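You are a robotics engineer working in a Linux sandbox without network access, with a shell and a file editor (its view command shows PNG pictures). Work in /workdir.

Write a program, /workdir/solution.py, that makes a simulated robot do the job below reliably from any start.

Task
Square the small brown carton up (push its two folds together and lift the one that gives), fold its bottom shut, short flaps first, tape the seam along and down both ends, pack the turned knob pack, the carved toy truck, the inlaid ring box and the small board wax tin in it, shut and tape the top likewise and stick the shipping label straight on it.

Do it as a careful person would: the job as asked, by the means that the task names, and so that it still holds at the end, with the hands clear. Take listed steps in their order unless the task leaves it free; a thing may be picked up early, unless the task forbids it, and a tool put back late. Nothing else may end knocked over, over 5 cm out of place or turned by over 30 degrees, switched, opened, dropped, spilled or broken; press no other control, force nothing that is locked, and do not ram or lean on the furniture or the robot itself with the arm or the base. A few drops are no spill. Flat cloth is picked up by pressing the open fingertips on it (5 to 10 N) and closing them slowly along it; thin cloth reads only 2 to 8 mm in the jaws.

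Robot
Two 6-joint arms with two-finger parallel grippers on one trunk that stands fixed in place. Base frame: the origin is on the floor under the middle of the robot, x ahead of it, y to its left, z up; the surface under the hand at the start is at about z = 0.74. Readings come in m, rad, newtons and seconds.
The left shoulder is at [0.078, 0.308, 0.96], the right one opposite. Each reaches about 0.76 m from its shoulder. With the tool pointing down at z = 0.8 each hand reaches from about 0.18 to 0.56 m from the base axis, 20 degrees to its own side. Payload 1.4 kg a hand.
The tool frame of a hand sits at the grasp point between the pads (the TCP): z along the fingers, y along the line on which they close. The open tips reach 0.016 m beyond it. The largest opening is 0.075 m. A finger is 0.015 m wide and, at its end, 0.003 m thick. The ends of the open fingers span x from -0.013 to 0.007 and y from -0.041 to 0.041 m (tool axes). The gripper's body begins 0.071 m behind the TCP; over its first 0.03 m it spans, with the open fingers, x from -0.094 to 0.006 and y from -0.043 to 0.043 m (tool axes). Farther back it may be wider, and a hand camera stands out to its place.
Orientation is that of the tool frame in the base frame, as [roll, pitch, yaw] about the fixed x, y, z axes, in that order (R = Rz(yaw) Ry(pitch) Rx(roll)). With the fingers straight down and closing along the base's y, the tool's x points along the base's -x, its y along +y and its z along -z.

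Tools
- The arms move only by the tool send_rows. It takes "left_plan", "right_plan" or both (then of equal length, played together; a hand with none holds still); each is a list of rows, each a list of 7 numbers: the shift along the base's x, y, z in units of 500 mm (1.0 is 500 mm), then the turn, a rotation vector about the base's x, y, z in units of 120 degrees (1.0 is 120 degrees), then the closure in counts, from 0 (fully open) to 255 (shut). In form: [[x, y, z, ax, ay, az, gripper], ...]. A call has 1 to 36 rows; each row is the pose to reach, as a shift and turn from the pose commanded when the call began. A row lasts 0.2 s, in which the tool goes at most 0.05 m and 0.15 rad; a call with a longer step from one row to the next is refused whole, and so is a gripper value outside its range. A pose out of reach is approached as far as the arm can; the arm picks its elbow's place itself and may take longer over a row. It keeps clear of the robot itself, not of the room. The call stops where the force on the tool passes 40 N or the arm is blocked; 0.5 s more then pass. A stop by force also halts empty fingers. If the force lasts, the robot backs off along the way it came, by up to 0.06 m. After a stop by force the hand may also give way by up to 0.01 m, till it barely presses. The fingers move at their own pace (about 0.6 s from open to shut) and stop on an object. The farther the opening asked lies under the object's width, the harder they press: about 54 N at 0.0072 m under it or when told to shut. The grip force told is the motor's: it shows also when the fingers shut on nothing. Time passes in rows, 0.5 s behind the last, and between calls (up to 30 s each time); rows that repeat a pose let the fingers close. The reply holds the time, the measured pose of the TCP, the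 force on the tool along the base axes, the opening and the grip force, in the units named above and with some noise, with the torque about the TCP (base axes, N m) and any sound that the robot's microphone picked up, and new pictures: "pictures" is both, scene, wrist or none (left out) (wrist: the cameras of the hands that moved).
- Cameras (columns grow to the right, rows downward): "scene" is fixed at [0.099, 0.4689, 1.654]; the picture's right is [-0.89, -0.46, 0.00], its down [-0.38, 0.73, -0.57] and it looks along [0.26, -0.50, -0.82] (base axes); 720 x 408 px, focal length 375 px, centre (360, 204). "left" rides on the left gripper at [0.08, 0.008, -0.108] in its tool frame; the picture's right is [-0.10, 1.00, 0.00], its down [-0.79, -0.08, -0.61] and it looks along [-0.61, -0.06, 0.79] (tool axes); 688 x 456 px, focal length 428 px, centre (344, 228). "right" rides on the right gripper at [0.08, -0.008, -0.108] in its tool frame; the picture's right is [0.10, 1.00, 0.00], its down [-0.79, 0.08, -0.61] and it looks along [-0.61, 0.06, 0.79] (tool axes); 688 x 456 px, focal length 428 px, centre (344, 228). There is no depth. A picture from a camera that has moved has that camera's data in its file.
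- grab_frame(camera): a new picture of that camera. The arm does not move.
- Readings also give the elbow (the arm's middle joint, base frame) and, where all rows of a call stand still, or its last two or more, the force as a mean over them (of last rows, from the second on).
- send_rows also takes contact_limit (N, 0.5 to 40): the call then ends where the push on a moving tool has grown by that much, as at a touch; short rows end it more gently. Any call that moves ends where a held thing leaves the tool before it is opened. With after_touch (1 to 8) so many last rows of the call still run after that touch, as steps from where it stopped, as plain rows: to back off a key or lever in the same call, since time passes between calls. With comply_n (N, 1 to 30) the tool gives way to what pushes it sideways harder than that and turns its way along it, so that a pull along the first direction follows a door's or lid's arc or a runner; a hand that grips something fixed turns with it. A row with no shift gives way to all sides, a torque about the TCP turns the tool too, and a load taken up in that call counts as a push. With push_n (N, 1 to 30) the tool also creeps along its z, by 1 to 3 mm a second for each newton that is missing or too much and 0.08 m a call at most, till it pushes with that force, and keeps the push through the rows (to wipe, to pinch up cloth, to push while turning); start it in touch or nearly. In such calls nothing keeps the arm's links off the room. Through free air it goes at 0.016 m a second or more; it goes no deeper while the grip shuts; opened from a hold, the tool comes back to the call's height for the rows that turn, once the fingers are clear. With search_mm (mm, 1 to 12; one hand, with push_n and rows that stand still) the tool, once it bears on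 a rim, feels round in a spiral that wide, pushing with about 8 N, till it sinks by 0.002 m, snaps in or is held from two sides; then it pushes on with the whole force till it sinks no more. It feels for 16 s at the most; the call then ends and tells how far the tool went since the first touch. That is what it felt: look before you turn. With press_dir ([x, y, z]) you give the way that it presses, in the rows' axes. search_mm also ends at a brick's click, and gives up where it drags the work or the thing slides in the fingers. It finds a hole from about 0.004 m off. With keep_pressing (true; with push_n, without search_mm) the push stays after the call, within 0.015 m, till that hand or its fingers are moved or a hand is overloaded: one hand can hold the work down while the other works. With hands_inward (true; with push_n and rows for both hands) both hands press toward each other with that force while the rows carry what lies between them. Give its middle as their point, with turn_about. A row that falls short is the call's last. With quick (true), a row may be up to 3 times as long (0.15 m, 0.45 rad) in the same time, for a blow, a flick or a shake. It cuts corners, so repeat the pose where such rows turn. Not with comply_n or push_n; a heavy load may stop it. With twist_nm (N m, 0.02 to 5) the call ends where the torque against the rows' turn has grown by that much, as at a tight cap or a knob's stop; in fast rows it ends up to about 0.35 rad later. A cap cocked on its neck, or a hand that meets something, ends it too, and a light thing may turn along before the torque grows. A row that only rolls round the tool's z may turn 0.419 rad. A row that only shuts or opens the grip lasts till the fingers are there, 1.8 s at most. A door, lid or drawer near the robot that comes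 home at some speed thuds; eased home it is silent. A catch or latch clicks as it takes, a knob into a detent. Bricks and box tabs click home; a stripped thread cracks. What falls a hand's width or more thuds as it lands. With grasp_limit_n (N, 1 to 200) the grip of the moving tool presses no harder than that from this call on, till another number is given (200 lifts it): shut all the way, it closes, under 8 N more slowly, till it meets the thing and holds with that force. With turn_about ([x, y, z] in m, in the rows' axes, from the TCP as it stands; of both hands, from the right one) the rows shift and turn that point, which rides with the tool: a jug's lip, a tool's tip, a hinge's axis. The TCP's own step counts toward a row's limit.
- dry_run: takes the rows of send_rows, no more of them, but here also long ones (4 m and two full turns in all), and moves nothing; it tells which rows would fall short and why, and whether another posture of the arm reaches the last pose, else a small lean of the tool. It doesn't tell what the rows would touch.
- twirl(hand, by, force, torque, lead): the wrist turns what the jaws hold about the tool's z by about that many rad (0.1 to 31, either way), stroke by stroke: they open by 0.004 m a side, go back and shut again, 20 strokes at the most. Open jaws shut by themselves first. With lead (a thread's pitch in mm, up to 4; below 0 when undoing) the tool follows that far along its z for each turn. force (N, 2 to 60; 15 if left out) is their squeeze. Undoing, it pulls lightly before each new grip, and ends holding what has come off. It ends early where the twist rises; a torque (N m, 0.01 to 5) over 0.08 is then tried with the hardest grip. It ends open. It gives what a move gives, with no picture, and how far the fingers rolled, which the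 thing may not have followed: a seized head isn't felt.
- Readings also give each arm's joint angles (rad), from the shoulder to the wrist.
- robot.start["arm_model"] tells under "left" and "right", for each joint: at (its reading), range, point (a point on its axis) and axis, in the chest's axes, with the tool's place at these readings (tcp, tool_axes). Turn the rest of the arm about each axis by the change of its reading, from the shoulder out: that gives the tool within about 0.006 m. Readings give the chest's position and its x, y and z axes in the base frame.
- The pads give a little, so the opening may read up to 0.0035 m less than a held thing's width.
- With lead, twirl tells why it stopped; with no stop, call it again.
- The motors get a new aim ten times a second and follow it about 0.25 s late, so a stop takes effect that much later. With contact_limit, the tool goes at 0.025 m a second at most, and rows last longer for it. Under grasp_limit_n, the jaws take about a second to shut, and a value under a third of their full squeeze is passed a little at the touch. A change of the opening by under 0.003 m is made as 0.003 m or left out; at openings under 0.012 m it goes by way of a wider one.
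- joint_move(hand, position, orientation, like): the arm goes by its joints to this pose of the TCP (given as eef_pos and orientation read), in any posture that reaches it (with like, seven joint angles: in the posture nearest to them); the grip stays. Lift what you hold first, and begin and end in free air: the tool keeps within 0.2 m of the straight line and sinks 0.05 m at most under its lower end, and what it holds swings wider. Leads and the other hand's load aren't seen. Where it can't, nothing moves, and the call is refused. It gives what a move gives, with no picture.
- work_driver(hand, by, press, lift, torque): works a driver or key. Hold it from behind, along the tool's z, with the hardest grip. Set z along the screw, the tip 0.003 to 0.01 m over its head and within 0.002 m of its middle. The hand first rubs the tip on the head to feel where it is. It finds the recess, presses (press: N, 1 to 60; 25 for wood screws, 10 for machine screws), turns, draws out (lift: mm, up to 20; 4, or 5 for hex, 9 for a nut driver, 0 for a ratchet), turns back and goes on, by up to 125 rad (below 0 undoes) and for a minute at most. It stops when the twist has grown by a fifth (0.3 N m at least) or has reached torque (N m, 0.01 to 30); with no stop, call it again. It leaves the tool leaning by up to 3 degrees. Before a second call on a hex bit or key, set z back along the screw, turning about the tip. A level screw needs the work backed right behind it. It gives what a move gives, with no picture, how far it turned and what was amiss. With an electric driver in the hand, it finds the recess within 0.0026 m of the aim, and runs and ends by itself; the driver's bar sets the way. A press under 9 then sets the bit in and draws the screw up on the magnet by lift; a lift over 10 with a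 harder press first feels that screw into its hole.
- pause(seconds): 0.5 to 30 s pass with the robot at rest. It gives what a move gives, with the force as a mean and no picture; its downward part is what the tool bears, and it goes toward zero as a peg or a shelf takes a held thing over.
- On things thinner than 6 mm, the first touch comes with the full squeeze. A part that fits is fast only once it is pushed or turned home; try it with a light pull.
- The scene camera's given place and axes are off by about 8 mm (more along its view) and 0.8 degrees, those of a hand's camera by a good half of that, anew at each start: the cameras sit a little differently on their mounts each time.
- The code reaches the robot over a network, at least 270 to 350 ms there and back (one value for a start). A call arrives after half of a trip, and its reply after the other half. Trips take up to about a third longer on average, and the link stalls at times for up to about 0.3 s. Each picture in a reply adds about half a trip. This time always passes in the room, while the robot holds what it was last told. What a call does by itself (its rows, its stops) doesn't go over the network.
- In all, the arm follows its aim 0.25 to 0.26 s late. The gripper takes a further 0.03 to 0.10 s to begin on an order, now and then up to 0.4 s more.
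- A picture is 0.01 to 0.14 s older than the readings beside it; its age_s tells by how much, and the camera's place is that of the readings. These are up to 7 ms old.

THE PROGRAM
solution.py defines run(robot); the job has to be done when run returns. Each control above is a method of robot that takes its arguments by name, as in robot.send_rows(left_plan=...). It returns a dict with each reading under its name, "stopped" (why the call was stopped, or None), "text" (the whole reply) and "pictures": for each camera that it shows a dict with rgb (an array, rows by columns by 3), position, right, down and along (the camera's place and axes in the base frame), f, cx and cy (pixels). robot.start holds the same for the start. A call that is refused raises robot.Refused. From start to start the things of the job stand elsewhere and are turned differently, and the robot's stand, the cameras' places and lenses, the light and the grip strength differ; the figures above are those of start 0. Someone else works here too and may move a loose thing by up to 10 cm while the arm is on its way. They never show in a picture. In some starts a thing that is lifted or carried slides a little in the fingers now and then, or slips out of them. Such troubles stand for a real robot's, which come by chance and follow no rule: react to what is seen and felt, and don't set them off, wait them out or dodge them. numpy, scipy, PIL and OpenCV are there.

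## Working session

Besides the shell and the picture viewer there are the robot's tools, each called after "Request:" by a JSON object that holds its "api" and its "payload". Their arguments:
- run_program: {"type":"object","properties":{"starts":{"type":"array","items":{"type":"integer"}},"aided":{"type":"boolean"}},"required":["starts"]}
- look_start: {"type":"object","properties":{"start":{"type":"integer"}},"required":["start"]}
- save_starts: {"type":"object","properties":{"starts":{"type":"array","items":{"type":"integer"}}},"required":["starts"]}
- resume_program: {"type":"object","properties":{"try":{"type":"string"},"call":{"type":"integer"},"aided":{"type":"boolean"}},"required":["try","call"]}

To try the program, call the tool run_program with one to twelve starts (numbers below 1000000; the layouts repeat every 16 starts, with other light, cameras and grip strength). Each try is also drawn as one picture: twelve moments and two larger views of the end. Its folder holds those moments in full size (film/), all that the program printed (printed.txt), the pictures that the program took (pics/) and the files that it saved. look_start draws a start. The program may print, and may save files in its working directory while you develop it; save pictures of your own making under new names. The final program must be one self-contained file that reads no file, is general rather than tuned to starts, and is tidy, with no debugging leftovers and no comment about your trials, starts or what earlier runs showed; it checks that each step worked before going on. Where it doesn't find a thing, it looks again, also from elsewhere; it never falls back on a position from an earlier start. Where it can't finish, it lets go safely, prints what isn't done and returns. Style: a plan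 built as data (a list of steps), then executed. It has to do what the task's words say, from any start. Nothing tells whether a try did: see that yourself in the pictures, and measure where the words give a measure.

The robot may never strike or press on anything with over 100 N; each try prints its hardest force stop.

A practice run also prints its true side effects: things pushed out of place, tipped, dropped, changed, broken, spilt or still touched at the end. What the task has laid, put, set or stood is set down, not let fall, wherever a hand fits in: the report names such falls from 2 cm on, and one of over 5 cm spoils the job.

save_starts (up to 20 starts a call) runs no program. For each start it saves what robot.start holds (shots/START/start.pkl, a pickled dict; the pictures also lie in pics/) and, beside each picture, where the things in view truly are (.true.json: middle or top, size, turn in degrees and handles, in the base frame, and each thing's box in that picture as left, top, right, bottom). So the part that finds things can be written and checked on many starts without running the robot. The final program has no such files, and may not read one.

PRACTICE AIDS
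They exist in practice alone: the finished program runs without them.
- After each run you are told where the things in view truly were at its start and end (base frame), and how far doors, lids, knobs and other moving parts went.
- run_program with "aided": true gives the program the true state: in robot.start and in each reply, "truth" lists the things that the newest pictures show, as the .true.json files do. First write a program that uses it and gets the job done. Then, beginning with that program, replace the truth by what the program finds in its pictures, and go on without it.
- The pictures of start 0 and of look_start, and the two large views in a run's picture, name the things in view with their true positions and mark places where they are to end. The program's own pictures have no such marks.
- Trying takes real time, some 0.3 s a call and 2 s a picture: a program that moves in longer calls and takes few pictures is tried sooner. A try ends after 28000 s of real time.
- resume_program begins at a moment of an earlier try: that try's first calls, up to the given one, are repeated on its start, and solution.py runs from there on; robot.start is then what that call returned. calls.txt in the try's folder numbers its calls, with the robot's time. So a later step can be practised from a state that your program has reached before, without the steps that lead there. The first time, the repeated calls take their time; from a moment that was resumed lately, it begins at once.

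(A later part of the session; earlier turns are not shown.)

```bash
cd /workdir; ls; ls runs | tail -15; grep -n -E "TROUBLE|NOTE|FAILED" runs/101_start*/log.txt | cut -c1-220
```

```text
__pycache__
bak
fin
pics
runs
shots
solution.py
src
start0
tools
100_start56
100_start57
100_start59
101_start58
101_start60
101_start61
101_start62
101_start64
101_start65
101_start67
101_start69
101_start70
101_start71
101_start72
101_start75
runs/101_start58/log.txt:99:  [-6 -6] [-0.2 0.3] [2 3];  [10 13] [1.2 1.1] [3 6] 15 14;  [19 31] [1.2 0.8] [5 5] 25 29;  [32 41] [0.9 0.9] [6 3] 36 39;  [47 55] [0.7 0.6] [4 -4] 50 54;  [62 67] [0.7 0.7] [2 -5] 63 66;  [
runs/101_start58/log.txt:101:  [129 115] [-0.0 0.2] [-7 1] 124 118;  [158 120] [0.2 1.5] [-2 2] 150 124;  #209 NOTE None ['right hand out of reach, approached as far as the arm can: row 1 (row 1: the arm would meet the o
runs/101_start58/log.txt:103:  [162 120] [-0.0 0.0] [-4 4] 154 124;  #211 NOTE stopped in row 1 (left hand): the arm was blocked (hand on the other arm); the commanded p []
runs/101_start58/log.txt:104:  [160 120] [0.0 0.0] [-5 4] 153 124;  #212 NOTE None ['left hand out of reach, approached as far as the arm can: row 1 (row 1: the arm would meet the other arm; short by 0.007', 'right hand 
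runs/101_start58/log.txt:106:  [160 120] [-0.0 -0.0] [-5 4] 152 124;  #214 NOTE stopped in row 1 (left hand): the arm was blocked (hand on the other arm); the commanded p []
runs/101_start58/log.txt:107:  [159 120] [0.0 0.0] [-5 3] 152 124;  #215 NOTE stopped in row 1 (left hand): the arm was blocked (hand on the other arm); the commanded p []
runs/101_start58/log.txt:108:  [159 120] [0.0 0.0] [-5 3] 152 124;  #216 NOTE stopped in row 1 (left hand): the arm was blocked (hand on the other arm); the commanded p []
runs/101_start58/log.txt:109:  [159 119] [0.0 0.0] [-5 3] 152 124;  #217 NOTE stopped in row 1 (left hand): the arm was blocked (hand on the other arm); the commanded p []
runs/101_start58/log.txt:110:  [159 119] [0.0 0.0] [-5 3] 152 124;  #218 NOTE stopped in row 1 (left hand): the arm was blocked (hand on the other arm); the commanded p []
runs/101_start58/log.txt:111:  [159 119] [0.0 0.0] [-5 3] 152 124;  #219 NOTE stopped in row 1 (left hand): the arm was blocked (hand on the other arm); the commanded p []
runs/101_start58/log.txt:112:  [158 119] [0.0 0.0] [-5 3] 152 124;  #220 NOTE stopped in row 1 (left hand): the arm was blocked (hand on the other arm); the commanded p []
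runs/101_start58/log.txt:113:  [158 119] [0.0 0.0] [-5 3] 151 123;  #221 NOTE stopped in row 1 (left hand): the arm was blocked (hand on the other arm); the commanded p []
runs/101_start58/log.txt:114:  [158 119] [0.0 0.0] [-5 3] 151 123;  #222 NOTE stopped in row 1 (left hand): the arm was blocked (hand on the other arm); the commanded p []
runs/101_start58/log.txt:115:  [158 119] [0.0 0.0] [-5 4] 151 123;  #223 NOTE stopped in row 1 (left hand): the arm was blocked (hand on the other arm); the commanded p []
runs/101_start58/log.txt:116:  [158 119] [0.0 0.0] [-5 4] 151 123;  #224 NOTE stopped in row 1 (left hand): the arm was blocked (hand on the other arm); the commanded p []
runs/101_start58/log.txt:117:  [158 119] [0.0 0.0] [-5 4] 151 123;  #225 NOTE stopped in row 1 (left hand): the arm was blocked (hand on the other arm); the commanded p []
runs/101_start58/log.txt:118:  [157 119] [0.0 0.0] [-5 4] 151 123;  #226 NOTE stopped in row 1 (left hand): the arm was blocked (hand on the other arm); the commanded p []
runs/101_start58/log.txt:119:  [157 119] [0.0 0.0] [-5 4] 151 123;  #227 NOTE stopped in row 1 (left hand): the arm was blocked (hand on the other arm); the commanded p []
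runs/101_start58/log.txt:120:  [157 119] [0.0 0.0] [-5 4] 150 123;  #228 NOTE stopped in row 1 (left hand): the arm was blocked (hand on the other arm); the commanded p []
runs/101_start58/log.txt:121:  [157 119] [0.0 0.0] [-5 4] 150 123;  #229 NOTE stopped in row 1 (left hand): the arm was blocked (hand on the other arm); the commanded p []
runs/101_start58/log.txt:122:  [157 119] [0.0 0.0] [-5 4] 150 123;  #230 NOTE stopped in row 1 (left hand): the arm was blocked (hand on the other arm); the commanded p []
runs/101_start58/log.txt:123:  [157 119] [0.0 0.0] [-5 4] 150 123;  #231 NOTE stopped in row 1 (left hand): the arm was blocked (hand on the other arm); the commanded p []
runs/101_start58/log.txt:124:  [157 119] [0.0 0.0] [-5 4] 150 123;  #232 NOTE stopped in row 1 (left hand): the arm was blocked (hand on the other arm); the commanded p []
runs/101_start58/log.txt:125:  [157 119] [0.0 0.0] [-5 4] 150 123;  #233 NOTE stopped in row 1 (left hand): the arm was blocked (hand on the other arm); the commanded p []
runs/101_start58/log.txt:126:  [157 119] [0.0 0.0] [-5 4] 150 123;  #234 NOTE stopped in row 1 (left hand): the arm was blocked (hand on the other arm); the commanded p []
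runs/101_start58/log.txt:127:  #235 NOTE None ['left hand out of reach, approached as far as the arm can: row 1 (row 1: the arm would meet the other arm; short by 0.014']
runs/101_start58/log.txt:130:  #238 NOTE None ['right hand out of reach, approached as far as the arm can: row 3 (row 3: the arm would meet the other arm; short by 0.01']
runs/101_start58/log.txt:134:  TROUBLE #249 fold_short: a short flap does not stay folded
runs/101_start58/log.txt:139:  [-5 -3] [1.8 -1.8] [-3 -3] 91 73;  [22 35] [0.8 0.1] [-12 -3] 91 73;  [43 71] [0.6 0.7] [-6 -12] 91 73;  [59 83] [1.0 1.0] [9 -2] 91 85;  [86 103] [0.9 1.1] [13 -0] 91 101;  [126 112] [0.2 
runs/101_start58/log.txt:140:  [137 118] [0.0 0.0] [-2 12] 145 114;  #292 NOTE None ['right hand out of reach, approached as far as the arm can: row 3 (row 3: the arm would meet the other arm; short by 0.00']
runs/101_start58/log.txt:142:  [150 117] [-0.0 -0.0] [-3 14] 156 113;  #294 NOTE None ['right hand out of reach, approached as far as the arm can: row 5 (row 5: the arm would meet the other arm; short by 0.00']
runs/101_start58/log.txt:144:  [155 119] [0.0 0.0] [-10 13] 158 114;  #296 NOTE None ['right hand out of reach, approached as far as the arm can: row 5 (row 5: the arm would meet the other arm; short by 0.00']
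runs/101_start58/log.txt:146:  [159 115] [0.0 0.1] [-9 10] 157 114;  #298 NOTE None ['right hand out of reach, approached as far as the arm can: row 5 (row 5: the arm would meet the other arm; short by 0.00']
runs/101_start58/log.txt:150:  TROUBLE #311 fold_short: a short flap does not stay folded
runs/101_start58/log.txt:154:  TROUBLE #374 fold_short: a short flap does not stay folded
runs/101_start58/log.txt:159:  [-6 -5] [0.9 -0.4] [-1 2] 97 83;  [22 36] [0.6 0.0] [-7 -1] 97 83;  [43 76] [0.5 0.2] [2 -10] 97 83;  [60 92] [0.8 0.3] [15 -1] 97 92;  [90 111] [0.6 -0.0] [13 6] 97 107;  [120 135] [0.7 0.
runs/101_start58/log.txt:162:  [124 148] [0.1 0.1] [9 25] 155 122;  #418 NOTE stopped in row 7 (left hand): the arm was blocked (hand on the other arm); the commanded p []
runs/101_start58/log.txt:164:  TROUBLE #429 fold_short: a short flap does not stay folded
runs/101_start58/log.txt:169:  [-5 -3] [1.1 -0.9] [-2 -1] 97 84;  [23 36] [0.5 0.0] [-9 -4] 97 84;  [44 74] [0.4 0.4] [-2 -12] 97 84;  [61 90] [0.9 0.6] [11 -3] 97 90;  [89 107] [0.7 0.4] [13 1] 97 105;  [123 126] [0.5 1
runs/101_start58/log.txt:170:  [130 141] [0.0 0.0] [9 21] 153 128;  #471 NOTE stopped in row 7 (left hand): the arm was blocked (hand on the other arm); the commanded p []
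runs/101_start58/log.txt:171:  [135 168] [0.0 0.0] [8 22] 156 146;  #472 NOTE None ['right hand out of reach, approached as far as the arm can: row 6 (row 6: the arm would meet the other arm; short by 0.00']
runs/101_start60/log.txt:172:  #350 NOTE None ['left hand out of reach, approached as far as the arm can: row 14 (row 14: the arm would meet the other arm; short by 0.0']
runs/101_start60/log.txt:174:  #352 NOTE None ['left hand out of reach, approached as far as the arm can: row 1 (row 1: the arm would meet the other arm; short by 0.023']
runs/101_start60/log.txt:176:  #354 NOTE None ['left hand out of reach, approached as far as the arm can: row 6 (row 6: the arm would meet the other arm; short by 0.017']
runs/101_start60/log.txt:178:  #356 NOTE None ['left hand out of reach, approached as far as the arm can: row 3 (row 3: the arm would meet the other arm; short by 0.005']
runs/101_start60/log.txt:342:  #650 NOTE stopped in row 8 (left hand): the force on the tool passed its limit at 40 N (the readings []
runs/101_start60/log.txt:344:  TROUBLE #650 tape: stopped in row 8 (left hand): the force on the tool passed its limit at 40 N (the readings are from after the stop)
runs/101_start60/log.txt:371:  TROUBLE #730 tape: the gun cannot be picked up
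runs/101_start60/log.txt:444:  #858 NOTE stopped in row 17 (left hand): the force on the tool passed its limit at 40 N (the reading []
runs/101_start60/log.txt:451:  TROUBLE #866 press_label: the label is not to be seen on the carton
runs/101_start60/log.txt:454:  TROUBLE #883 press_label: the label is not to be seen on the carton
runs/101_start60/log.txt:457:  TROUBLE #900 press_label: the label is not to be seen on the carton
runs/101_start60/log.txt:460:  TROUBLE #917 press_label: the label is not to be seen on the carton
runs/101_start60/log.txt:463:  TROUBLE #934 press_label: the label is not to be seen on the carton
runs/101_start60/log.txt:465:FAILED 18 press the label down #946: the label is not to be seen on the carton
runs/101_start62/log.txt:251:  #548 NOTE stopped in row 4 (right hand): the held thing left the tool; the commanded pose is now the []
runs/101_start62/log.txt:253:  #557 NOTE None ["left hand out of reach, approached as far as the arm can: row 1 (row 1: the arm would meet the robot's body; short by 0."]
runs/101_start62/log.txt:256:  #559 NOTE None ["left hand out of reach, approached as far as the arm can: row 1 (row 1: the arm would meet the robot's body; short by 0."]
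runs/101_start62/log.txt:262:  #564 NOTE None ["right hand out of reach, approached as far as the arm can: row 20 (row 20: the arm would meet the robot's body; short by"]
runs/101_start62/log.txt:264:  #567 NOTE None ["right hand out of reach, approached as far as the arm can: row 1 (row 1: the arm would meet the robot's body; short by 0"]
runs/101_start62/log.txt:267:  #569 NOTE None ["right hand out of reach, approached as far as the arm can: row 1 (row 1: the arm would meet the robot's body; short by 0"]
runs/101_start62/log.txt:273:  #576 NOTE None ["left hand out of reach, approached as far as the arm can: row 1 (row 1: the arm would meet the robot's body; short by 0."]
runs/101_start62/log.txt:276:  #578 NOTE None ["left hand out of reach, approached as far as the arm can: row 1 (row 1: the arm would meet the robot's body; short by 0."]
runs/101_start62/log.txt:282:  #583 NOTE None ["right hand out of reach, approached as far as the arm can: row 26 (row 26: the arm would meet the robot's body; short by"]
runs/101_start62/log.txt:284:  #586 NOTE None ["right hand out of reach, approached as far as the arm can: row 1 (row 1: the arm would meet the robot's body; short by 0"]
runs/101_start62/log.txt:287:  #588 NOTE None ["right hand out of reach, approached as far as the arm can: row 1 (row 1: the arm would meet the robot's body; short by 0"]
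runs/101_start62/log.txt:293:  #593 NOTE None ["left hand out of reach, approached as far as the arm can: row 12 (row 12: the arm would meet the robot's body; short by "]
runs/101_start62/log.txt:295:  #595 NOTE None ["left hand out of reach, approached as far as the arm can: row 1 (row 1: the arm would meet the robot's body; short by 0."]
runs/101_start62/log.txt:297:  #597 NOTE None ["left hand out of reach, approached as far as the arm can: row 1 (row 1: the arm would meet the robot's body; short by 0."]
runs/101_start62/log.txt:300:  #609 NOTE None ["right hand out of reach, approached as far as the arm can: row 1 (row 1: the arm would meet the robot's body; short by 0"]
runs/101_start62/log.txt:303:  #611 NOTE None ["right hand out of reach, approached as far as the arm can: row 1 (row 1: the arm would meet the robot's body; short by 0"]
runs/101_start62/log.txt:309:  #616 NOTE None ["left hand out of reach, approached as far as the arm can: row 13 (row 13: the arm would meet the robot's body; short by "]
runs/101_start62/log.txt:311:  #618 NOTE None ["left hand out of reach, approached as far as the arm can: row 1 (row 1: the arm would meet the robot's body; short by 0."]
runs/101_start62/log.txt:313:  #620 NOTE None ["left hand out of reach, approached as far as the arm can: row 1 (row 1: the arm would meet the robot's body; short by 0."]
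runs/101_start62/log.txt:315:  TROUBLE #635 pack: the ring box cannot be picked up
runs/101_start62/log.txt:333:  #667 NOTE None ["left hand out of reach, approached as far as the arm can: row 1 (row 1: the arm would meet the robot's body; short by 0."]
runs/101_start62/log.txt:336:  #669 NOTE None ["left hand out of reach, approached as far as the arm can: row 1 (row 1: the arm would meet the robot's body; short by 0."]
runs/101_start62/log.txt:342:  #673 NOTE None ["left hand out of reach, approached as far as the arm can: row 5 (row 5: the arm would meet the robot's body; short by 0."]
runs/101_start62/log.txt:345:  #690 NOTE None ["left hand out of reach, approached as far as the arm can: row 24 (row 24: the arm would meet the robot's body; short by "]
runs/101_start62/log.txt:346:  #692 NOTE None ["left hand out of reach, approached as far as the arm can: row 1 (row 1: the arm would meet the robot's body; short by 0."]
runs/101_start62/log.txt:348:  #693 NOTE None ["left hand out of reach, approached as far as the arm can: row 1 (row 1: the arm would meet the robot's body; short by 0."]
runs/101_start62/log.txt:354:  #699 NOTE None ["left hand out of reach, approached as far as the arm can: row 1 (row 1: the arm would meet the robot's body; short by 0."]
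runs/101_start62/log.txt:357:  #701 NOTE None ["left hand out of reach, approached as far as the arm can: row 1 (row 1: the arm would meet the robot's body; short by 0."]
runs/101_start62/log.txt:364:  #715 NOTE None ["left hand out of reach, approached as far as the arm can: row 1 (row 1: the arm would meet the robot's body; short by 0."]
runs/101_start62/log.txt:367:  #717 NOTE None ["left hand out of reach, approached as far as the arm can: row 1 (row 1: the arm would meet the robot's body; short by 0."]
runs/101_start62/log.txt:391:  TROUBLE #758 pack: the ring box is not to be seen
runs/101_start64/log.txt:240:  #436 NOTE None ['right hand out of reach, approached as far as the arm can: row 5 (row 5: the arm would meet the other arm; short by 0.01']
runs/101_start64/log.txt:269:  #475 NOTE None ['right hand out of reach, approached as far as the arm can: row 27 (row 27: the arm would meet the other arm; short by 0.']
runs/101_start65/log.txt:72:  TROUBLE #183 stand_up: the carton is not to be seen as it should be
runs/101_start65/log.txt:77:  TROUBLE #219 see_carton: the carton is not to be seen as it should be
runs/101_start65/log.txt:82:  TROUBLE #255 see_carton: the carton is not to be seen as it should be
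runs/101_start65/log.txt:87:  TROUBLE #291 see_carton: the carton is not to be seen as it should be
runs/101_start65/log.txt:92:  TROUBLE #330 see_carton: the carton is not to be seen as it should be
runs/101_start65/log.txt:97:  TROUBLE #366 see_carton: the carton is not to be seen as it should be
runs/101_start65/log.txt:98:FAILED 3 stand it bottom up #366: the carton is not to be seen as it should be
runs/101_start67/log.txt:93:  #189 NOTE stopped in row 5 (left hand): the force on the tool passed its limit at 40 N (the readings []
runs/101_start67/log.txt:180:  TROUBLE #400 fold_short: a short flap does not stay folded
runs/101_start67/log.txt:325:  #693 NOTE None ["left hand out of reach, approached as far as the arm can: row 7 (row 7: the arm can't take that pose from this posture; "]
runs/101_start67/log.txt:432:  [-6 -4] [-0.0 -0.7] [1 -1];  [12 15] [0.9 0.8] [3 -1] 14 15;  [23 33] [1.1 0.8] [4 -2] 23 30;  [38 50] [0.9 0.9] [3 -3] 35 46;  [54 67] [0.7 1.3] [-1 -7] 48 60;  [68 85] [0.7 1.4] [-5 -10] 
runs/101_start69/log.txt:351:  #648 NOTE None ['right hand out of reach, approached as far as the arm can: row 15 (row 15: the arm would meet the other arm; short by 0.']
runs/101_start69/log.txt:353:  #650 NOTE None ['right hand out of reach, approached as far as the arm can: row 1 (row 1: the arm would meet the other arm; short by 0.01']
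runs/101_start69/log.txt:355:  #652 NOTE None ['right hand out of reach, approached as far as the arm can: row 1 (row 1: the arm would meet the other arm; short by 0.01']
runs/101_start70/log.txt:84:  [-5 -7] [-0.4 0.1] [2 1];  [13 10] [1.1 1.2] [2 3] 14 14;  [26 27] [0.9 0.8] [3 4] 26 29;  [42 43] [0.7 0.8] [1 -3] 40 45;  [55 54] [0.9 0.8] [-2 1] 52 55;  [71 70] [0.6 0.8] [-6 -1] 67 70; 
runs/101_start70/log.txt:343:  [-8 -5] [-0.0 0.2] [0 1];  [13 12] [1.0 1.1] [1 4] 13 16;  [27 38] [0.9 0.5] [1 -6] 25 39;  [44 62] [0.6 0.6] [-1 -7] 40 62;  [57 80] [0.7 0.5] [-4 -9] 52 78;  [71 92] [0.4 0.5] [-7 -11] 65
runs/101_start71/log.txt:82:  [-6 -7] [0.3 0.4] [0 1];  [12 11] [1.4 1.3] [0 3] 14 13;  [24 28] [1.1 0.9] [2 4] 26 28;  [41 42] [0.9 0.8] [-0 1] 41 44;  [55 53] [1.0 0.8] [-3 -1] 53 55;  [73 74] [0.6 0.5] [-6 -5] 70 74; 
runs/101_start72/log.txt:100:  #243 NOTE stopped in row 8 (left hand): the force on the tool passed its limit at 40 N (the readings []
runs/101_start72/log.txt:102:  TROUBLE #243 tape: stopped in row 8 (left hand): the force on the tool passed its limit at 40 N (the readings are from after the stop)
runs/101_start72/log.txt:153:  TROUBLE #319 tape: the gun cannot be picked up
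runs/101_start72/log.txt:233:  TROUBLE #450 tape: the gun cannot be picked up
runs/101_start72/log.txt:442:  #735 NOTE None ["left hand out of reach, approached as far as the arm can: row 10 (row 10: the arm would meet the robot's body; short by "]
runs/101_start72/log.txt:540:  #855 NOTE None ['right hand out of reach, approached as far as the arm can: row 6 (row 6: the arm would meet the other arm; short by 0.02']
runs/101_start75/log.txt:53:  TROUBLE #166 stand_up: the carton is not to be seen as it should be
runs/101_start75/log.txt:62:  TROUBLE #197 stand_up: the flap is not between the fingers
runs/101_start75/log.txt:67:  TROUBLE #232 see_carton: the carton is not to be seen as it should be
runs/101_start75/log.txt:73:  TROUBLE #237 stand_up: the flap is not between the fingers
runs/101_start75/log.txt:82:  TROUBLE #276 stand_up: the flap is not between the fingers
runs/101_start75/log.txt:90:  TROUBLE #295 stand_up: the flap is not between the fingers
runs/101_start75/log.txt:93:FAILED 3 stand it bottom up #307: the flap is not between the fingers
```

```bash
cd /workdir; cat fin/i_carton.py
```

```text
# ---------------------------------------------------------------- squaring the carton

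CREASE_SETS = 7         # seconds for which a crease is held, so that it springs back less


def fixtures(job): return job.room('carton', 'gun', *GOODS)


def flat_spots(room):
    """Spots, unlike one another, at which the flat carton may be squared; the likeliest first."""
    usual = [likely for likely, _ in Squaring.CHOICES.values()]
    spots = map(np.array, itertools.product(np.arange(0.36, 0.52, 0.025), np.arange(-0.28, -0.07, 0.03), range(-128, -59, 11)))
    spots = sorted(spots, key=lambda spot: norm(Squaring(usual, carton=Carton(spot)).strains(room)))
    while spots:
        yield spots[0]
        spots = [spot for spot in spots if norm((spot - spots[0]) / V(0.06, 0.07, 20)) > 1]


def arrange(job):
    """Chooses where on the table each piece of work is done."""
    room, plans = fixtures(job), []
    def best(): return min(plans, key=lambda plan: plan.left_over)

    for (x, y, yaw), good_enough in zip(flat_spots(room), (1.2, 1.5, 1.8, 2, 2.5, 3)):
        plans.append(Arrangement.suited(room, (x, y, yaw, between(x, 0.36, 0.4), between(y, -0.1, 0.5), -42), known={}))
        if best().left_over < good_enough: break
    if best().left_over > 1.2: plans.append(Arrangement.suited(room, best().choices, known={}))
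    job.layout = best()
    job.layout.known.clear()
    job.log_layout(plans)


def fit_to_square(job):
    return job.hold(Squaring).left_over < 1.2 and job.hold(Raising, carton=job.carton.but(skew=90), goal=job.layout.standing).left_over < 1.2


def make_room(job, *holds):
    """Moves away what stands in the way of these holds and of the layout's work that is still to come."""
    clear_away(job, Sweep(*job.layout.to_come(job.carton), *holds).points, ('gun', *GOODS))


def stroke(job, hold):
    """Presses both fingertips on the carton, and draws them along with the pull that its friction takes."""
    job.gather({hand: hold.press(hand, 0, 30) for hand in HANDS})
    job.play({hand: [hold.press(hand, 0, 8), hold.press(hand, 0, 0, 1)] for hand in HANDS}, step=5, hold=2)
    felt = {hand: np.clip((arm.pose()[0] - arm.goal().p)[2] * 1000, -4, 6) for hand, arm in job.arms.items()}
    def press(hand, share, effort, pull=ZERO): return hold.press(hand, share, effort=effort, pull=pull, higher=felt[hand])

    shares, ways = np.linspace(0, hold.part, 9), {hand: [] for hand in HANDS}
    for hand, (last, share) in itertools.product(HANDS, zip(shares, shares[1:])):
        step = hold.press(hand, share).p - hold.press(hand, last).p
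        ways[hand].append(press(hand, share, 1, hold.PULL * step / (norm(step) + 0.0002)))
    job.play(ways, step=8, hold=2)
    for _ in range(3):
        misses = {hand: (hold.press(hand, hold.part).p - arm.pose()[0]) * V(1, 1, 0) for hand, arm in job.arms.items()}
        job.log_text(str([fmt(m[:2] * 1000) for m in misses.values()]))
        if not 0.005 < max(map(norm, misses.values())) < 0.025: break
        ways = {hand: [press(hand, hold.part, 0, ways[hand][-1].F + 130 * miss)] for hand, miss in misses.items()}
        job.play(ways, hold=2)
    job.play({hand: press(hand, hold.part, 0.7).but(p=arm.pose()[0]) for hand, arm in job.arms.items()})
    job.withdraw({hand: arm.goal().back(0, 40) for hand, arm in job.arms.items()})
    job.carton = job.carton.but(spot=hold.spot(hold.part))
    job.see_carton()


def slide(job, kind, goal, will_do):
    """Slides the carton under both fingertips until it is at goal, or near it where will_do says that it will do.

    Each stroke aims past the goal by as much as the last one fell short.
    """
    lost = kind.LOST
    for strokes in range(9):
        off = job.carton.spot - goal
        far = max(norm(off[:2]) / 0.01, abs(off[2]) / 3)
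        if far < 1 + strokes // 4 or (far < 3.3 and will_do(job)): return
        aim = goal - np.sign(off) * np.minimum(lost, 3 * abs(off))
        make_room(job, job.hold(kind, fixtures(job), goal=aim))
        hold = job.hold(kind, goal=aim)
        stroke(job, hold)
        lost = np.clip((job.carton.spot - hold.spot(hold.part)) * np.sign(off), 0, V(0.012, 0.012, 14))
    raise Trouble('the carton does not slide into place')


def pin_lower_layer(job, hold):
    """Feels with the left fingertip for the narrow ledge by which the lower layer juts out, and presses on it."""
    def height(y):
        trace, job.trace = job.trace, False
        job.move({'left': [job.left.goal().back(0, 14), hold.pin(y - 5, 22)]}, step=12)
        job.move({'left': [hold.pin(y - 2, 13), hold.pin(y, 7), *(hold.pin(y, 7, push) for push in (1.3, 2.7, 4))]}, step=4, hold=1)
        job.trace = trace
        return (job.left.pose()[0][2] - TABLE) * 1000

    def on_ledge(z): return 1.3 < z - np.median(heights[:3]) < 4.8

    y, heights = -137, [height(-139), height(-137)]
    while y < -108 and heights[-1] < np.median(heights[:3]) + 4.8 and not all(map(on_ledge, heights[-3:])):
        y += 2; heights.append(height(y))
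    job.log_text(f'ledge {y} {fmt(heights, 1)}')
    for back in (0, 2, 3.5, 1, 5):
        if on_ledge(height(y - back) if back else heights[-1]):
            job.move({'left': [hold.pin(y - back, 6, push) for push in (7, 10, 13)]}, hold=1)
            job.log_text(f'  {back} {(job.left.pose()[0][2] - TABLE) * 1000:.1f}')
            return True
    return False


def push_over(job, hold):
    """Lifts the far fold with the right fingertip and pushes it over, as far as it takes to spring back upright."""
    job.move({'right': [hold.fold(0, 0, 18).back(0, 5), hold.fold(0, 0, 15).but(F=-1.5 * UP)]}, step=4, hold=1)
    floor = UP * (job.right.pose()[0][2] - TABLE - 0.001)
    def arc(angles, push): return {'right': [way.but(p=way.p + floor) for way in (hold.fold(angle, push) for angle in angles)]}

    job.move(arc([0], 2), step=4, hold=1)
    job.move(arc((3, 6, 12, 20, 30), 3), step=8)
    job.move(arc((45, 60, 75, 90, 105, 120, hold.OVER), 3), step=12)
    job.call('pause', seconds=CREASE_SETS)
    job.move(arc((120, 105, 90, 75, 60), 0), step=12)


def square(job):
    """Pins the lower layer, lifts the far fold and pushes it past upright, so that the carton springs back to square."""
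    for _ in range(4):
        if job.carton.skew > 75: return
        if job.carton.skew < 40: slide(job, Dragging, job.layout.flat, fit_to_square)
        make_room(job)
        hold = job.hold(Squaring)
        job.gather({'left': hold.unpinned(), 'right': hold.fold(0, 0, 22).back(0, 25)})
        if pin_lower_layer(job, hold):
            job.expect(*(job.carton.but(skew=skew) for skew in (90, 18, 40, 65)))
            push_over(job, hold)
        job.withdraw({'left': hold.unpinned()})
        job.see_carton()
    raise Trouble('the carton does not open')


def carry_by_flap(job, hold):
    """Pinches a long flap, and takes the carton by it to where it is to stand."""
    job.rest('right')
    job.gather({'left': hold.pinch(0, 44).back(60)})
    job.move({'left': hold.pinch(0, 44)}, step=15, hold=1)
    job.move({'left': hold.pinch(0, 0)}, hold=3)
    if not 1.2 < job.left.gap < 6: raise Trouble('the flap is not between the fingers')
    job.expect(job.carton.but(spot=hold.goal, lying=False))
    job.move({'left': [hold.pinch(angle) for angle in range(10, 91, 10)]}, step=12, turn=0.08, hold=1)
    job.move({'left': hold.pinch(90, 40)}, hold=2)
    job.withdraw({'left': hold.pinch(90, 40).back(55)})
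    job.see_carton()


def stand_up(job):
    """Stands the lying carton on its far end."""
    if job.carton.lying:
        make_room(job)
        carry_by_flap(job, job.hold(Raising, goal=job.layout.standing))
    if job.carton.lying: raise Trouble('the carton does not stand')


def bring_back(job):
    """Takes the open carton back to its place where it has strayed from it."""
    off = job.carton.spot - job.layout.standing
    if (norm(off[:2]) > 0.032 or abs(off[2]) > 11) and job.carton.upper[2] < 25:
        hold = job.hold(Shifting, goal=job.layout.standing)
        if hold.left_over < 6: carry_by_flap(job, hold)


def lay_down(job):
    """Lays the carton that stands on its open end on its side."""
    if job.carton.lying: return
    slide(job, Turning, job.layout.tipping, lambda job: job.hold(Tipping, goal=job.layout.laid).left_over < 1.5)
    hold = job.hold(Tipping, goal=job.layout.laid)
    def both(*step): return {hand: hold.squeeze(hand, *step) for hand in HANDS}

    job.gather(both(0, 0, 30))
    job.play(both(0, 0, 12), step=10)
    job.play(both(0, 2), step=6, hold=1)
    job.play(both(0, 7), hold=2)
    job.expect(hold.laid())
    job.play({hand: [hold.squeeze(hand, angle, 7) for angle in range(15, 91, 15)] for hand in HANDS}, step=12, turn=0.08, hold=1)
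    job.play({hand: [hold.squeeze(hand, 90), hold.squeeze(hand, 90, 0, 20)] for hand in HANDS}, step=10, hold=1)
    job.withdraw({hand: hold.squeeze(hand, 90, 0, 25).back(20, 40) for hand in HANDS})
    job.see_carton()
    if not job.carton.lying: raise Trouble('the carton does not tip over')
```

```bash
cd /workdir; sed -n 1,98p runs/101_start65/log.txt | cut -c1-330; echo ------; sed -n 20,95p runs/101_start75/log.txt | cut -c1-330
```

```text
  see #39 [354 -213 -95] 0.97 n18 err[2 -13 -0]-0
0 look the table over #39 cpu9 real94 m291 
  layout [454 -234 -89] [404 -183 -43] [418 -191 -83] [413 -177 -94] [0.6]
1 choose where to work #39 cpu31 real223 m291 
  Dragging -0.01 -0.00 2 -84 -22 27 51 140 -20 8 0 | 1.6
  gun #39 0.0 r10[433 -581 5][425 -660 0]
#42 r[391 34 71] F[0 0 -0] g55 lW=2 c[367 -212 742]-95/0
#43 r[390 42 26] F[-0 -0 0] g55 
#44 r[390 41 24] F[-0 -0 1] g22 
#45 r[388 43 79] F[0 0 -0] g22 
#47 r[466 39 42] F[0 0 -1] g22 
#48 r[463 43 20] F[-0 0 -1] g22 
#49 r[461 40 19] F[-0 1 -0] g22 
#50 r[464 37 25] F[-0 0 -0] g22 
#51 r[463 36 25] F[-0 0 -0] g55 
#52 r[461 31 87] F[0 0 0] g55 
  Dragging -0.01 -0.00 2 -84 -22 27 51 140 -20 8 0 | 1.6
#56 l[-85 -22 41] F[-0 -1 1] r[139 -22 41] F[-0 0 0] 
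#57 l[-84 -21 41] F[-1 -1 2] r[139 -18 42] F[-0 -0 1] 
#58 l[-89 -28 4] F[1 1 -8] r[138 -22 10] F[-0 1 -11] 
#59 l[-69 76 3] F[1 2 -7] r[158 101 10] F[-0 4 -8] lW=2 c[473 -242 742]-91/0
  ['[-5 -4]', '[9 1]']
#60 l[-68 76 3] F[1 2 -7] r[157 105 10] F[-1 5 -9] lW=2 c[475 -242 742]-90/0
  ['[-5 -3]', '[5 1]']
#61 l[-68 76 3] F[2 2 -7] r[157 106 10] F[-1 5 -8] 
  ['[-5 -3]', '[3 0]']
#62 l[-67 75 3] F[2 1 -7] r[157 107 10] F[-1 6 -8] lW=2 c[476 -242 742]-90/0
#63 l[-68 76 3] F[1 0 -6] r[159 106 11] F[-1 0 -5] 
#64 l[-70 76 36] F[0 -0 1] r[158 104 49] F[-1 -0 1] lW=2 c[475 -240 742]-90/0
  see #73 [463 -240 -90] 0.94 n5 err[-0 -12 -0]0
  Squaring -37 67 36 172 28 | 3.7
  Dragging -0.01 -0.00 3 -85 -44 28 2 140 -20 8 0 | 0.2
  Dragging -0.01 -0.00 3 -85 -44 28 2 140 -20 8 0 | 0.2
#76 l[-86 -42 40] F[-0 -0 0] r[140 -21 42] F[0 0 -0] 
#77 l[-88 -44 41] F[0 0 -0] 
#78 l[-91 -47 4] F[1 1 -7] r[139 -24 9] F[0 1 -9] 
#79 l[-92 -50 5] F[-0 2 -7] r[137 -23 10] F[-1 3 -8] lW=2 c[472 -239 742]-88/0
  ['[-7 -4]', '[3 2]']
#80 l[-92 -51 5] F[0 1 -7] r[137 -23 10] F[-2 4 -8] 
  ['[-7 -4]', '[3 2]']
#81 l[-91 -52 5] F[1 0 -7] r[137 -23 10] F[-2 4 -8] 
  ['[-6 -3]', '[3 2]']
#82 l[-90 -53 5] F[1 -0 -7] r[136 -22 10] F[-2 4 -8] 
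#83 l[-91 -51 5] F[-0 -0 -5] r[139 -24 11] F[-1 0 -5] lW=2 c[473 -239 742]-88/0
#84 l[-93 -53 40] F[0 -0 1] r[140 -20 49] F[-0 0 -1] lW=2 c[472 -238 742]-88/0
  see #93 [459 -238 -88] 0.90 n5 err[-1 -13 -0]-0
  Squaring -37 64 35 171 28 | 1.1
#96 l[-37 -141 21] F[-0 0 -0] r[279 -48 26] F[-0 0 -0] 
#97 r[280 -47 26] F[-0 0 -0] 
  ledge -121 [-1.2 -1.5 -1.1 -1.0 -0.5 -1.2 -0.9 -1.3 0.4 5.4]
#124 l[-38 -126 -3] F[-1 2 -11] 
    1 -2.8
#125 r[275 -45 1] F[-0 -0 -2] 
#126 r[257 -43 2] F[-2 -0 0] lW=2 c[472 -237 742]-88/0
#127 r[239 -40 68] F[-3 -1 2] lW=28 c[473 -236 742]-88/0
#128 r[12 -47 99] F[-2 0 -3] lW=135 c[474 -236 742]-88/0
#130 r[183 -45 126] F[-0 0 -0] lW=91 c[474 -236 742]-88/0
#131 l[-43 -144 13] F[-0 -0 1] lW=91 c[474 -235 742]-88/0
  see #140 [463 -234 -88] 0.81 n5 sk91 [-3 1 -0 2] err[-1 -11 -0]0
2 square the carton up #140 cpu20 real504 m291 lW=91 rb=2 c[474 -235 742]-88/0
  Raising -13 39 16 90 0.15 -0.01 -0.00 | 1.2
#144 l[-49 -143 162] F[-1 -1 0] g44 lW=91 rb=2 c[474 -235 742]-88/0
#145 l[-50 -142 161] F[-0 -0 0] g44 
#146 l[-16 -111 158] F[-1 -1 0] g44 
#147 l[-11 -109 172] F[-2 -2 -1] g2 bb=-10 lW=89 rb=2 c[469 -237 745]-88/3
#148 l[3 63 299] F[0 1 -6] g2 bb=-27 bt=-7 lW=86 rb=2 c[400 -244 869]-45/63
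#149 l[-7 72 264] F[-1 1 -2] g40 bb=-11 lt=2 lW=84 c[404 -233 854]-47/62
#150 l[-56 73 270] F[-1 1 1] g40 bb=-11 lt=2 lW=85 c[318 -174 865]-78/67
  see #159 [291 -128 -27] 0.11 n5 sk92 [49 84 50 84] err[42 -51 52]65
  see #170 [286 -126 -30] 0.12 n10 sk93 [53 84 58 5] err[39 -48 58]62
  see #181 [340 -135 -40] 0.07 n15 sk92 [-3 1 -5 2] err[75 63 -63]51
  TROUBLE #183 stand_up: the carton is not to be seen as it should be
#184 l[-507 322 303] F[0 1 -0] r[74 -285 303] F[-1 0 1] bb=2 ft=3 lW=91 c[297 -121 742]-90/0
  see #195 [377 -109 -86] 0.10 n5 sk87 [-4 1 -1 4] err[-7 80 -0]4
  see #206 [357 -121 -88] 0.16 n10 sk92 [-3 2 -4 -2] err[2 60 -0]2
  see #217 [366 -120 -88] 0.16 n15 sk91 [-3 2 -5 -1] err[2 69 -0]2
  TROUBLE #219 see_carton: the carton is not to be seen as it should be
#220 l[-506 322 307] F[0 0 -2] r[77 -288 302] F[0 0 0] bb=2 lW=91 c[297 -121 742]-90/0
  see #231 [329 -125 -91] 0.33 n5 sk92 [-3 1 -1 -0] err[3 32 -0]-1
  see #242 [320 -124 -90] 0.38 n10 sk92 [-4 3 -0 -1] err[3 23 -0]-0
  see #253 [320 -124 -90] 0.33 n15 sk92 [-4 3 -1 1] err[3 23 -0]-0
  TROUBLE #255 see_carton: the carton is not to be seen as it should be
#256 l[-509 324 307] F[0 0 1] r[73 -289 301] F[0 -0 2] 
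  see #267 [355 -121 -88] 0.22 n5 sk92 [-3 3 -3 0] err[2 57 -0]2
  see #278 [354 -120 -88] 0.27 n10 sk91 [-3 2 -4 1] err[1 57 -0]2
  see #289 [380 -118 -86] 0.22 n15 sk91 [-4 3 -4 -0] err[2 83 -0]4
  TROUBLE #291 see_carton: the carton is not to be seen as it should be
#292 l[-511 320 304] F[0 -0 3] r[75 -286 299] F[-0 0 -0] 
  see #304 [327 -120 -89] 0.26 n5 sk88 [5 84 90 84] err[-4 -46 124]1
  see #316 [367 -120 -87] 0.17 n10 sk92 [-3 2 -3 -2] err[2 70 -0]3
  see #328 [327 -122 -89] 0.29 n15 sk92 [-3 2 -1 -2] err[2 30 -0]1
  TROUBLE #330 see_carton: the carton is not to be seen as it should be
#331 l[-510 320 300] F[0 -0 2] r[74 -287 304] F[-0 -0 1] 
  see #342 [291 -120 -19] 0.20 n5 sk98 [90 84 90 84] err[-16 75 124]71
  see #353 [371 -121 -87] 0.21 n10 sk92 [-3 1 -4 -2] err[4 74 -0]3
  see #364 [329 -124 -89] 0.27 n15 sk92 [-3 1 -2 -1] err[3 32 -0]1
  TROUBLE #366 see_carton: the carton is not to be seen as it should be
FAILED 3 stand it bottom up #366: the carton is not to be seen as it should be
------
#60 l[-108 141 6] F[-1 2 -6] r[95 82 10] F[-1 4 -9] lW=2 c[461 -186 742]-104/0
  ['[-1 -1]', '[13 2]']
#61 l[-108 141 6] F[-1 2 -6] r[95 83 10] F[-1 6 -9] lW=2 c[462 -186 742]-104/0
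  ['[-1 -1]', '[11 2]']
#62 l[-110 145 6] F[-0 2 -6] r[96 108 11] F[-2 5 -6] lW=2 c[472 -182 742]-99/0
  ['[-5 -3]', '[-13 0]']
#63 l[-110 144 6] F[0 1 -6] r[95 108 11] F[-2 3 -6] 
#64 l[-109 143 7] F[0 0 -5] r[96 107 11] F[-0 0 -5] 
#65 l[-113 142 40] F[0 0 1] r[96 108 50] F[-0 0 0] lW=2 c[471 -182 742]-100/0
  see #74 [482 -176 -99] 0.94 n5 err[-8 10 -0]1
  Squaring -25 75 35 180 29 | 0.0
#77 l[-23 -142 23] F[-0 0 -0] 
#78 l[-24 -142 23] F[-0 -0 -0] 
  ledge -119 [1.0 1.0 1.0 0.7 1.0 0.9 0.9 0.9 3.0 3.4 9.5]
#107 l[-25 -124 1] F[-0 2 -12] lW=2 c[472 -183 742]-100/0
    1 0.6
#108 r[275 -45 0] F[-0 -0 -1] 
#109 r[259 -45 2] F[-2 -0 0] 
#110 r[241 -47 69] F[-4 0 1] lW=29 c[472 -183 742]-100/0
#111 r[44 -61 110] F[-12 4 -13] fb=5 lW=135 c[459 -218 757]-116/8
#113 r[183 -46 123] F[0 0 -0] lW=91 c[467 -217 742]-115/0
#114 l[-30 -144 12] F[-0 -1 1] 
  see #124 [481 -209 -114] 0.80 n5 sk90 [-1 -1 1 -2] err[-13 10 -0]1
2 square the carton up #124 cpu9 real486 m291 lW=91 c[467 -217 742]-115/0
  Raising -0 45 16 90 0.30 -0.00 0.00 | 0.0
#128 l[-2 -114 154] F[1 1 -1] g44 
#129 l[2 -109 172] F[1 1 -3] g3 bb=-9 lW=90 c[463 -216 745]-114/3
#131 l[24 70 308] F[0 0 -7] g3 bb=-14 bt=-6 lW=86 c[382 -197 905]-43/76
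#132 l[0 75 250] F[0 0 -1] g40 lW=86 c[390 -124 847]-44/58
#133 l[-39 77 276] F[-1 -0 1] g40 lW=89 c[392 -123 848]-44/59
  see #142 [500 -59 -49] 0.12 n5 sk94 [-6 -1 4 84] err[29 45 17]-5
  see #153 [491 -50 -49] 0.11 n10 sk88 [-7 -3 4 45] err[9 44 17]-5
  see #164 [481 -125 -160] 0.07 n15 sk89 [-1 -3 0 3] err[-155 -13 -0]67
  TROUBLE #166 stand_up: the carton is not to be seen as it should be
#167 l[-453 278 294] F[-0 0 1] r[102 -352 285] F[-0 0 -0] lW=87 c[340 -190 742]-47/0
  see #178 [356 -166 -135] 0.49 n5 sk91 [-1 -0 1 -4] err[-28 -6 -0]-88
  see #190 [367 -179 -137] 0.57 n10 sk91 [14 -6 -1 2] err[-27 10 -0]-90
  Raising 0 45 16 90 0.30 0.00 0.00 | 0.0
#194 l[-31 -144 166] F[-2 -4 2] g44 
#195 l[-33 -144 165] F[-3 -6 3] g44 
#196 l[-1 -115 157] F[-2 -4 2] g44 lW=86 c[340 -190 742]-47/0
#197 l[-0 -115 157] F[-2 -4 2] lW=84 c[340 -190 742]-47/0
  TROUBLE #197 stand_up: the flap is not between the fingers
#198 l[-4 -120 203] F[-2 -4 1] r[259 122 286] F[-0 0 0] 
  see #209 [370 -183 -136] 0.46 n5 sk91 [13 -9 -0 5] err[-26 16 -0]-89
  see #219 [368 -183 -136] 0.48 n9 sk91 [10 -9 -1 3] err[-25 15 -0]-89
  see #230 [367 -182 -136] 0.48 n14 sk91 [12 -7 -1 4] err[-25 13 -0]-89
  TROUBLE #232 see_carton: the carton is not to be seen as it should be
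  Raising 0 45 16 90 0.30 0.00 0.00 | 0.0
#234 l[-34 -144 163] F[-1 -2 0] g44 
#235 l[-33 -144 168] F[-1 -2 -0] g44 
#236 l[-1 -111 156] F[-1 -3 0] g44 lW=83 c[340 -190 742]-47/0
#237 l[-1 -110 156] F[-2 -4 1] lW=82 c[340 -190 742]-47/0
  TROUBLE #237 stand_up: the flap is not between the fingers
#238 l[-5 -117 200] F[-1 -2 -0] r[256 118 285] F[0 0 1] 
  see #249 [380 -194 -137] 0.44 n5 sk91 [14 -6 -0 3] err[-26 30 -0]90
  see #260 [380 -194 -137] 0.46 n10 sk91 [14 -6 1 2] err[-26 30 -0]-90
  see #271 [371 -186 -136] 0.52 n15 sk91 [4 -15 -1 3] err[-25 18 -0]-89
  Raising 0 45 16 90 0.30 0.00 0.00 | 0.0
#274 l[-32 -144 165] F[-0 -1 0] g44 
#275 l[-1 -112 155] F[-1 -2 0] g44 lW=80 c[340 -190 742]-47/0
#276 l[-1 -112 153] F[-1 -2 1] lW=79 c[340 -190 742]-47/0
  TROUBLE #276 stand_up: the flap is not between the fingers
#277 l[-3 -118 199] F[-2 -4 1] r[257 107 286] F[-0 0 0] 
  see #289 [371 -184 -136] 0.52 n5 sk90 [3 -14 -1 0] err[-27 17 -0]-89
  Raising 0 45 16 90 0.30 0.00 0.00 | 0.0
#292 l[-28 -143 166] F[-2 -4 1] g44 
#293 l[-30 -146 164] F[-1 -3 0] g44 
#294 l[1 -112 154] F[-1 -2 1] g44 
#295 l[2 -112 155] F[-1 -3 1] 
  TROUBLE #295 stand_up: the flap is not between the fingers
#296 l[-2 -118 200] F[-2 -3 0] r[259 110 282] F[0 -0 2] 
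  see #307 [371 -187 -136] 0.51 n5 sk89 [3 -17 -0 2] err[-24 20 -0]-89
FAILED 3 stand it bottom up #307: the flap is not between the fingers
```

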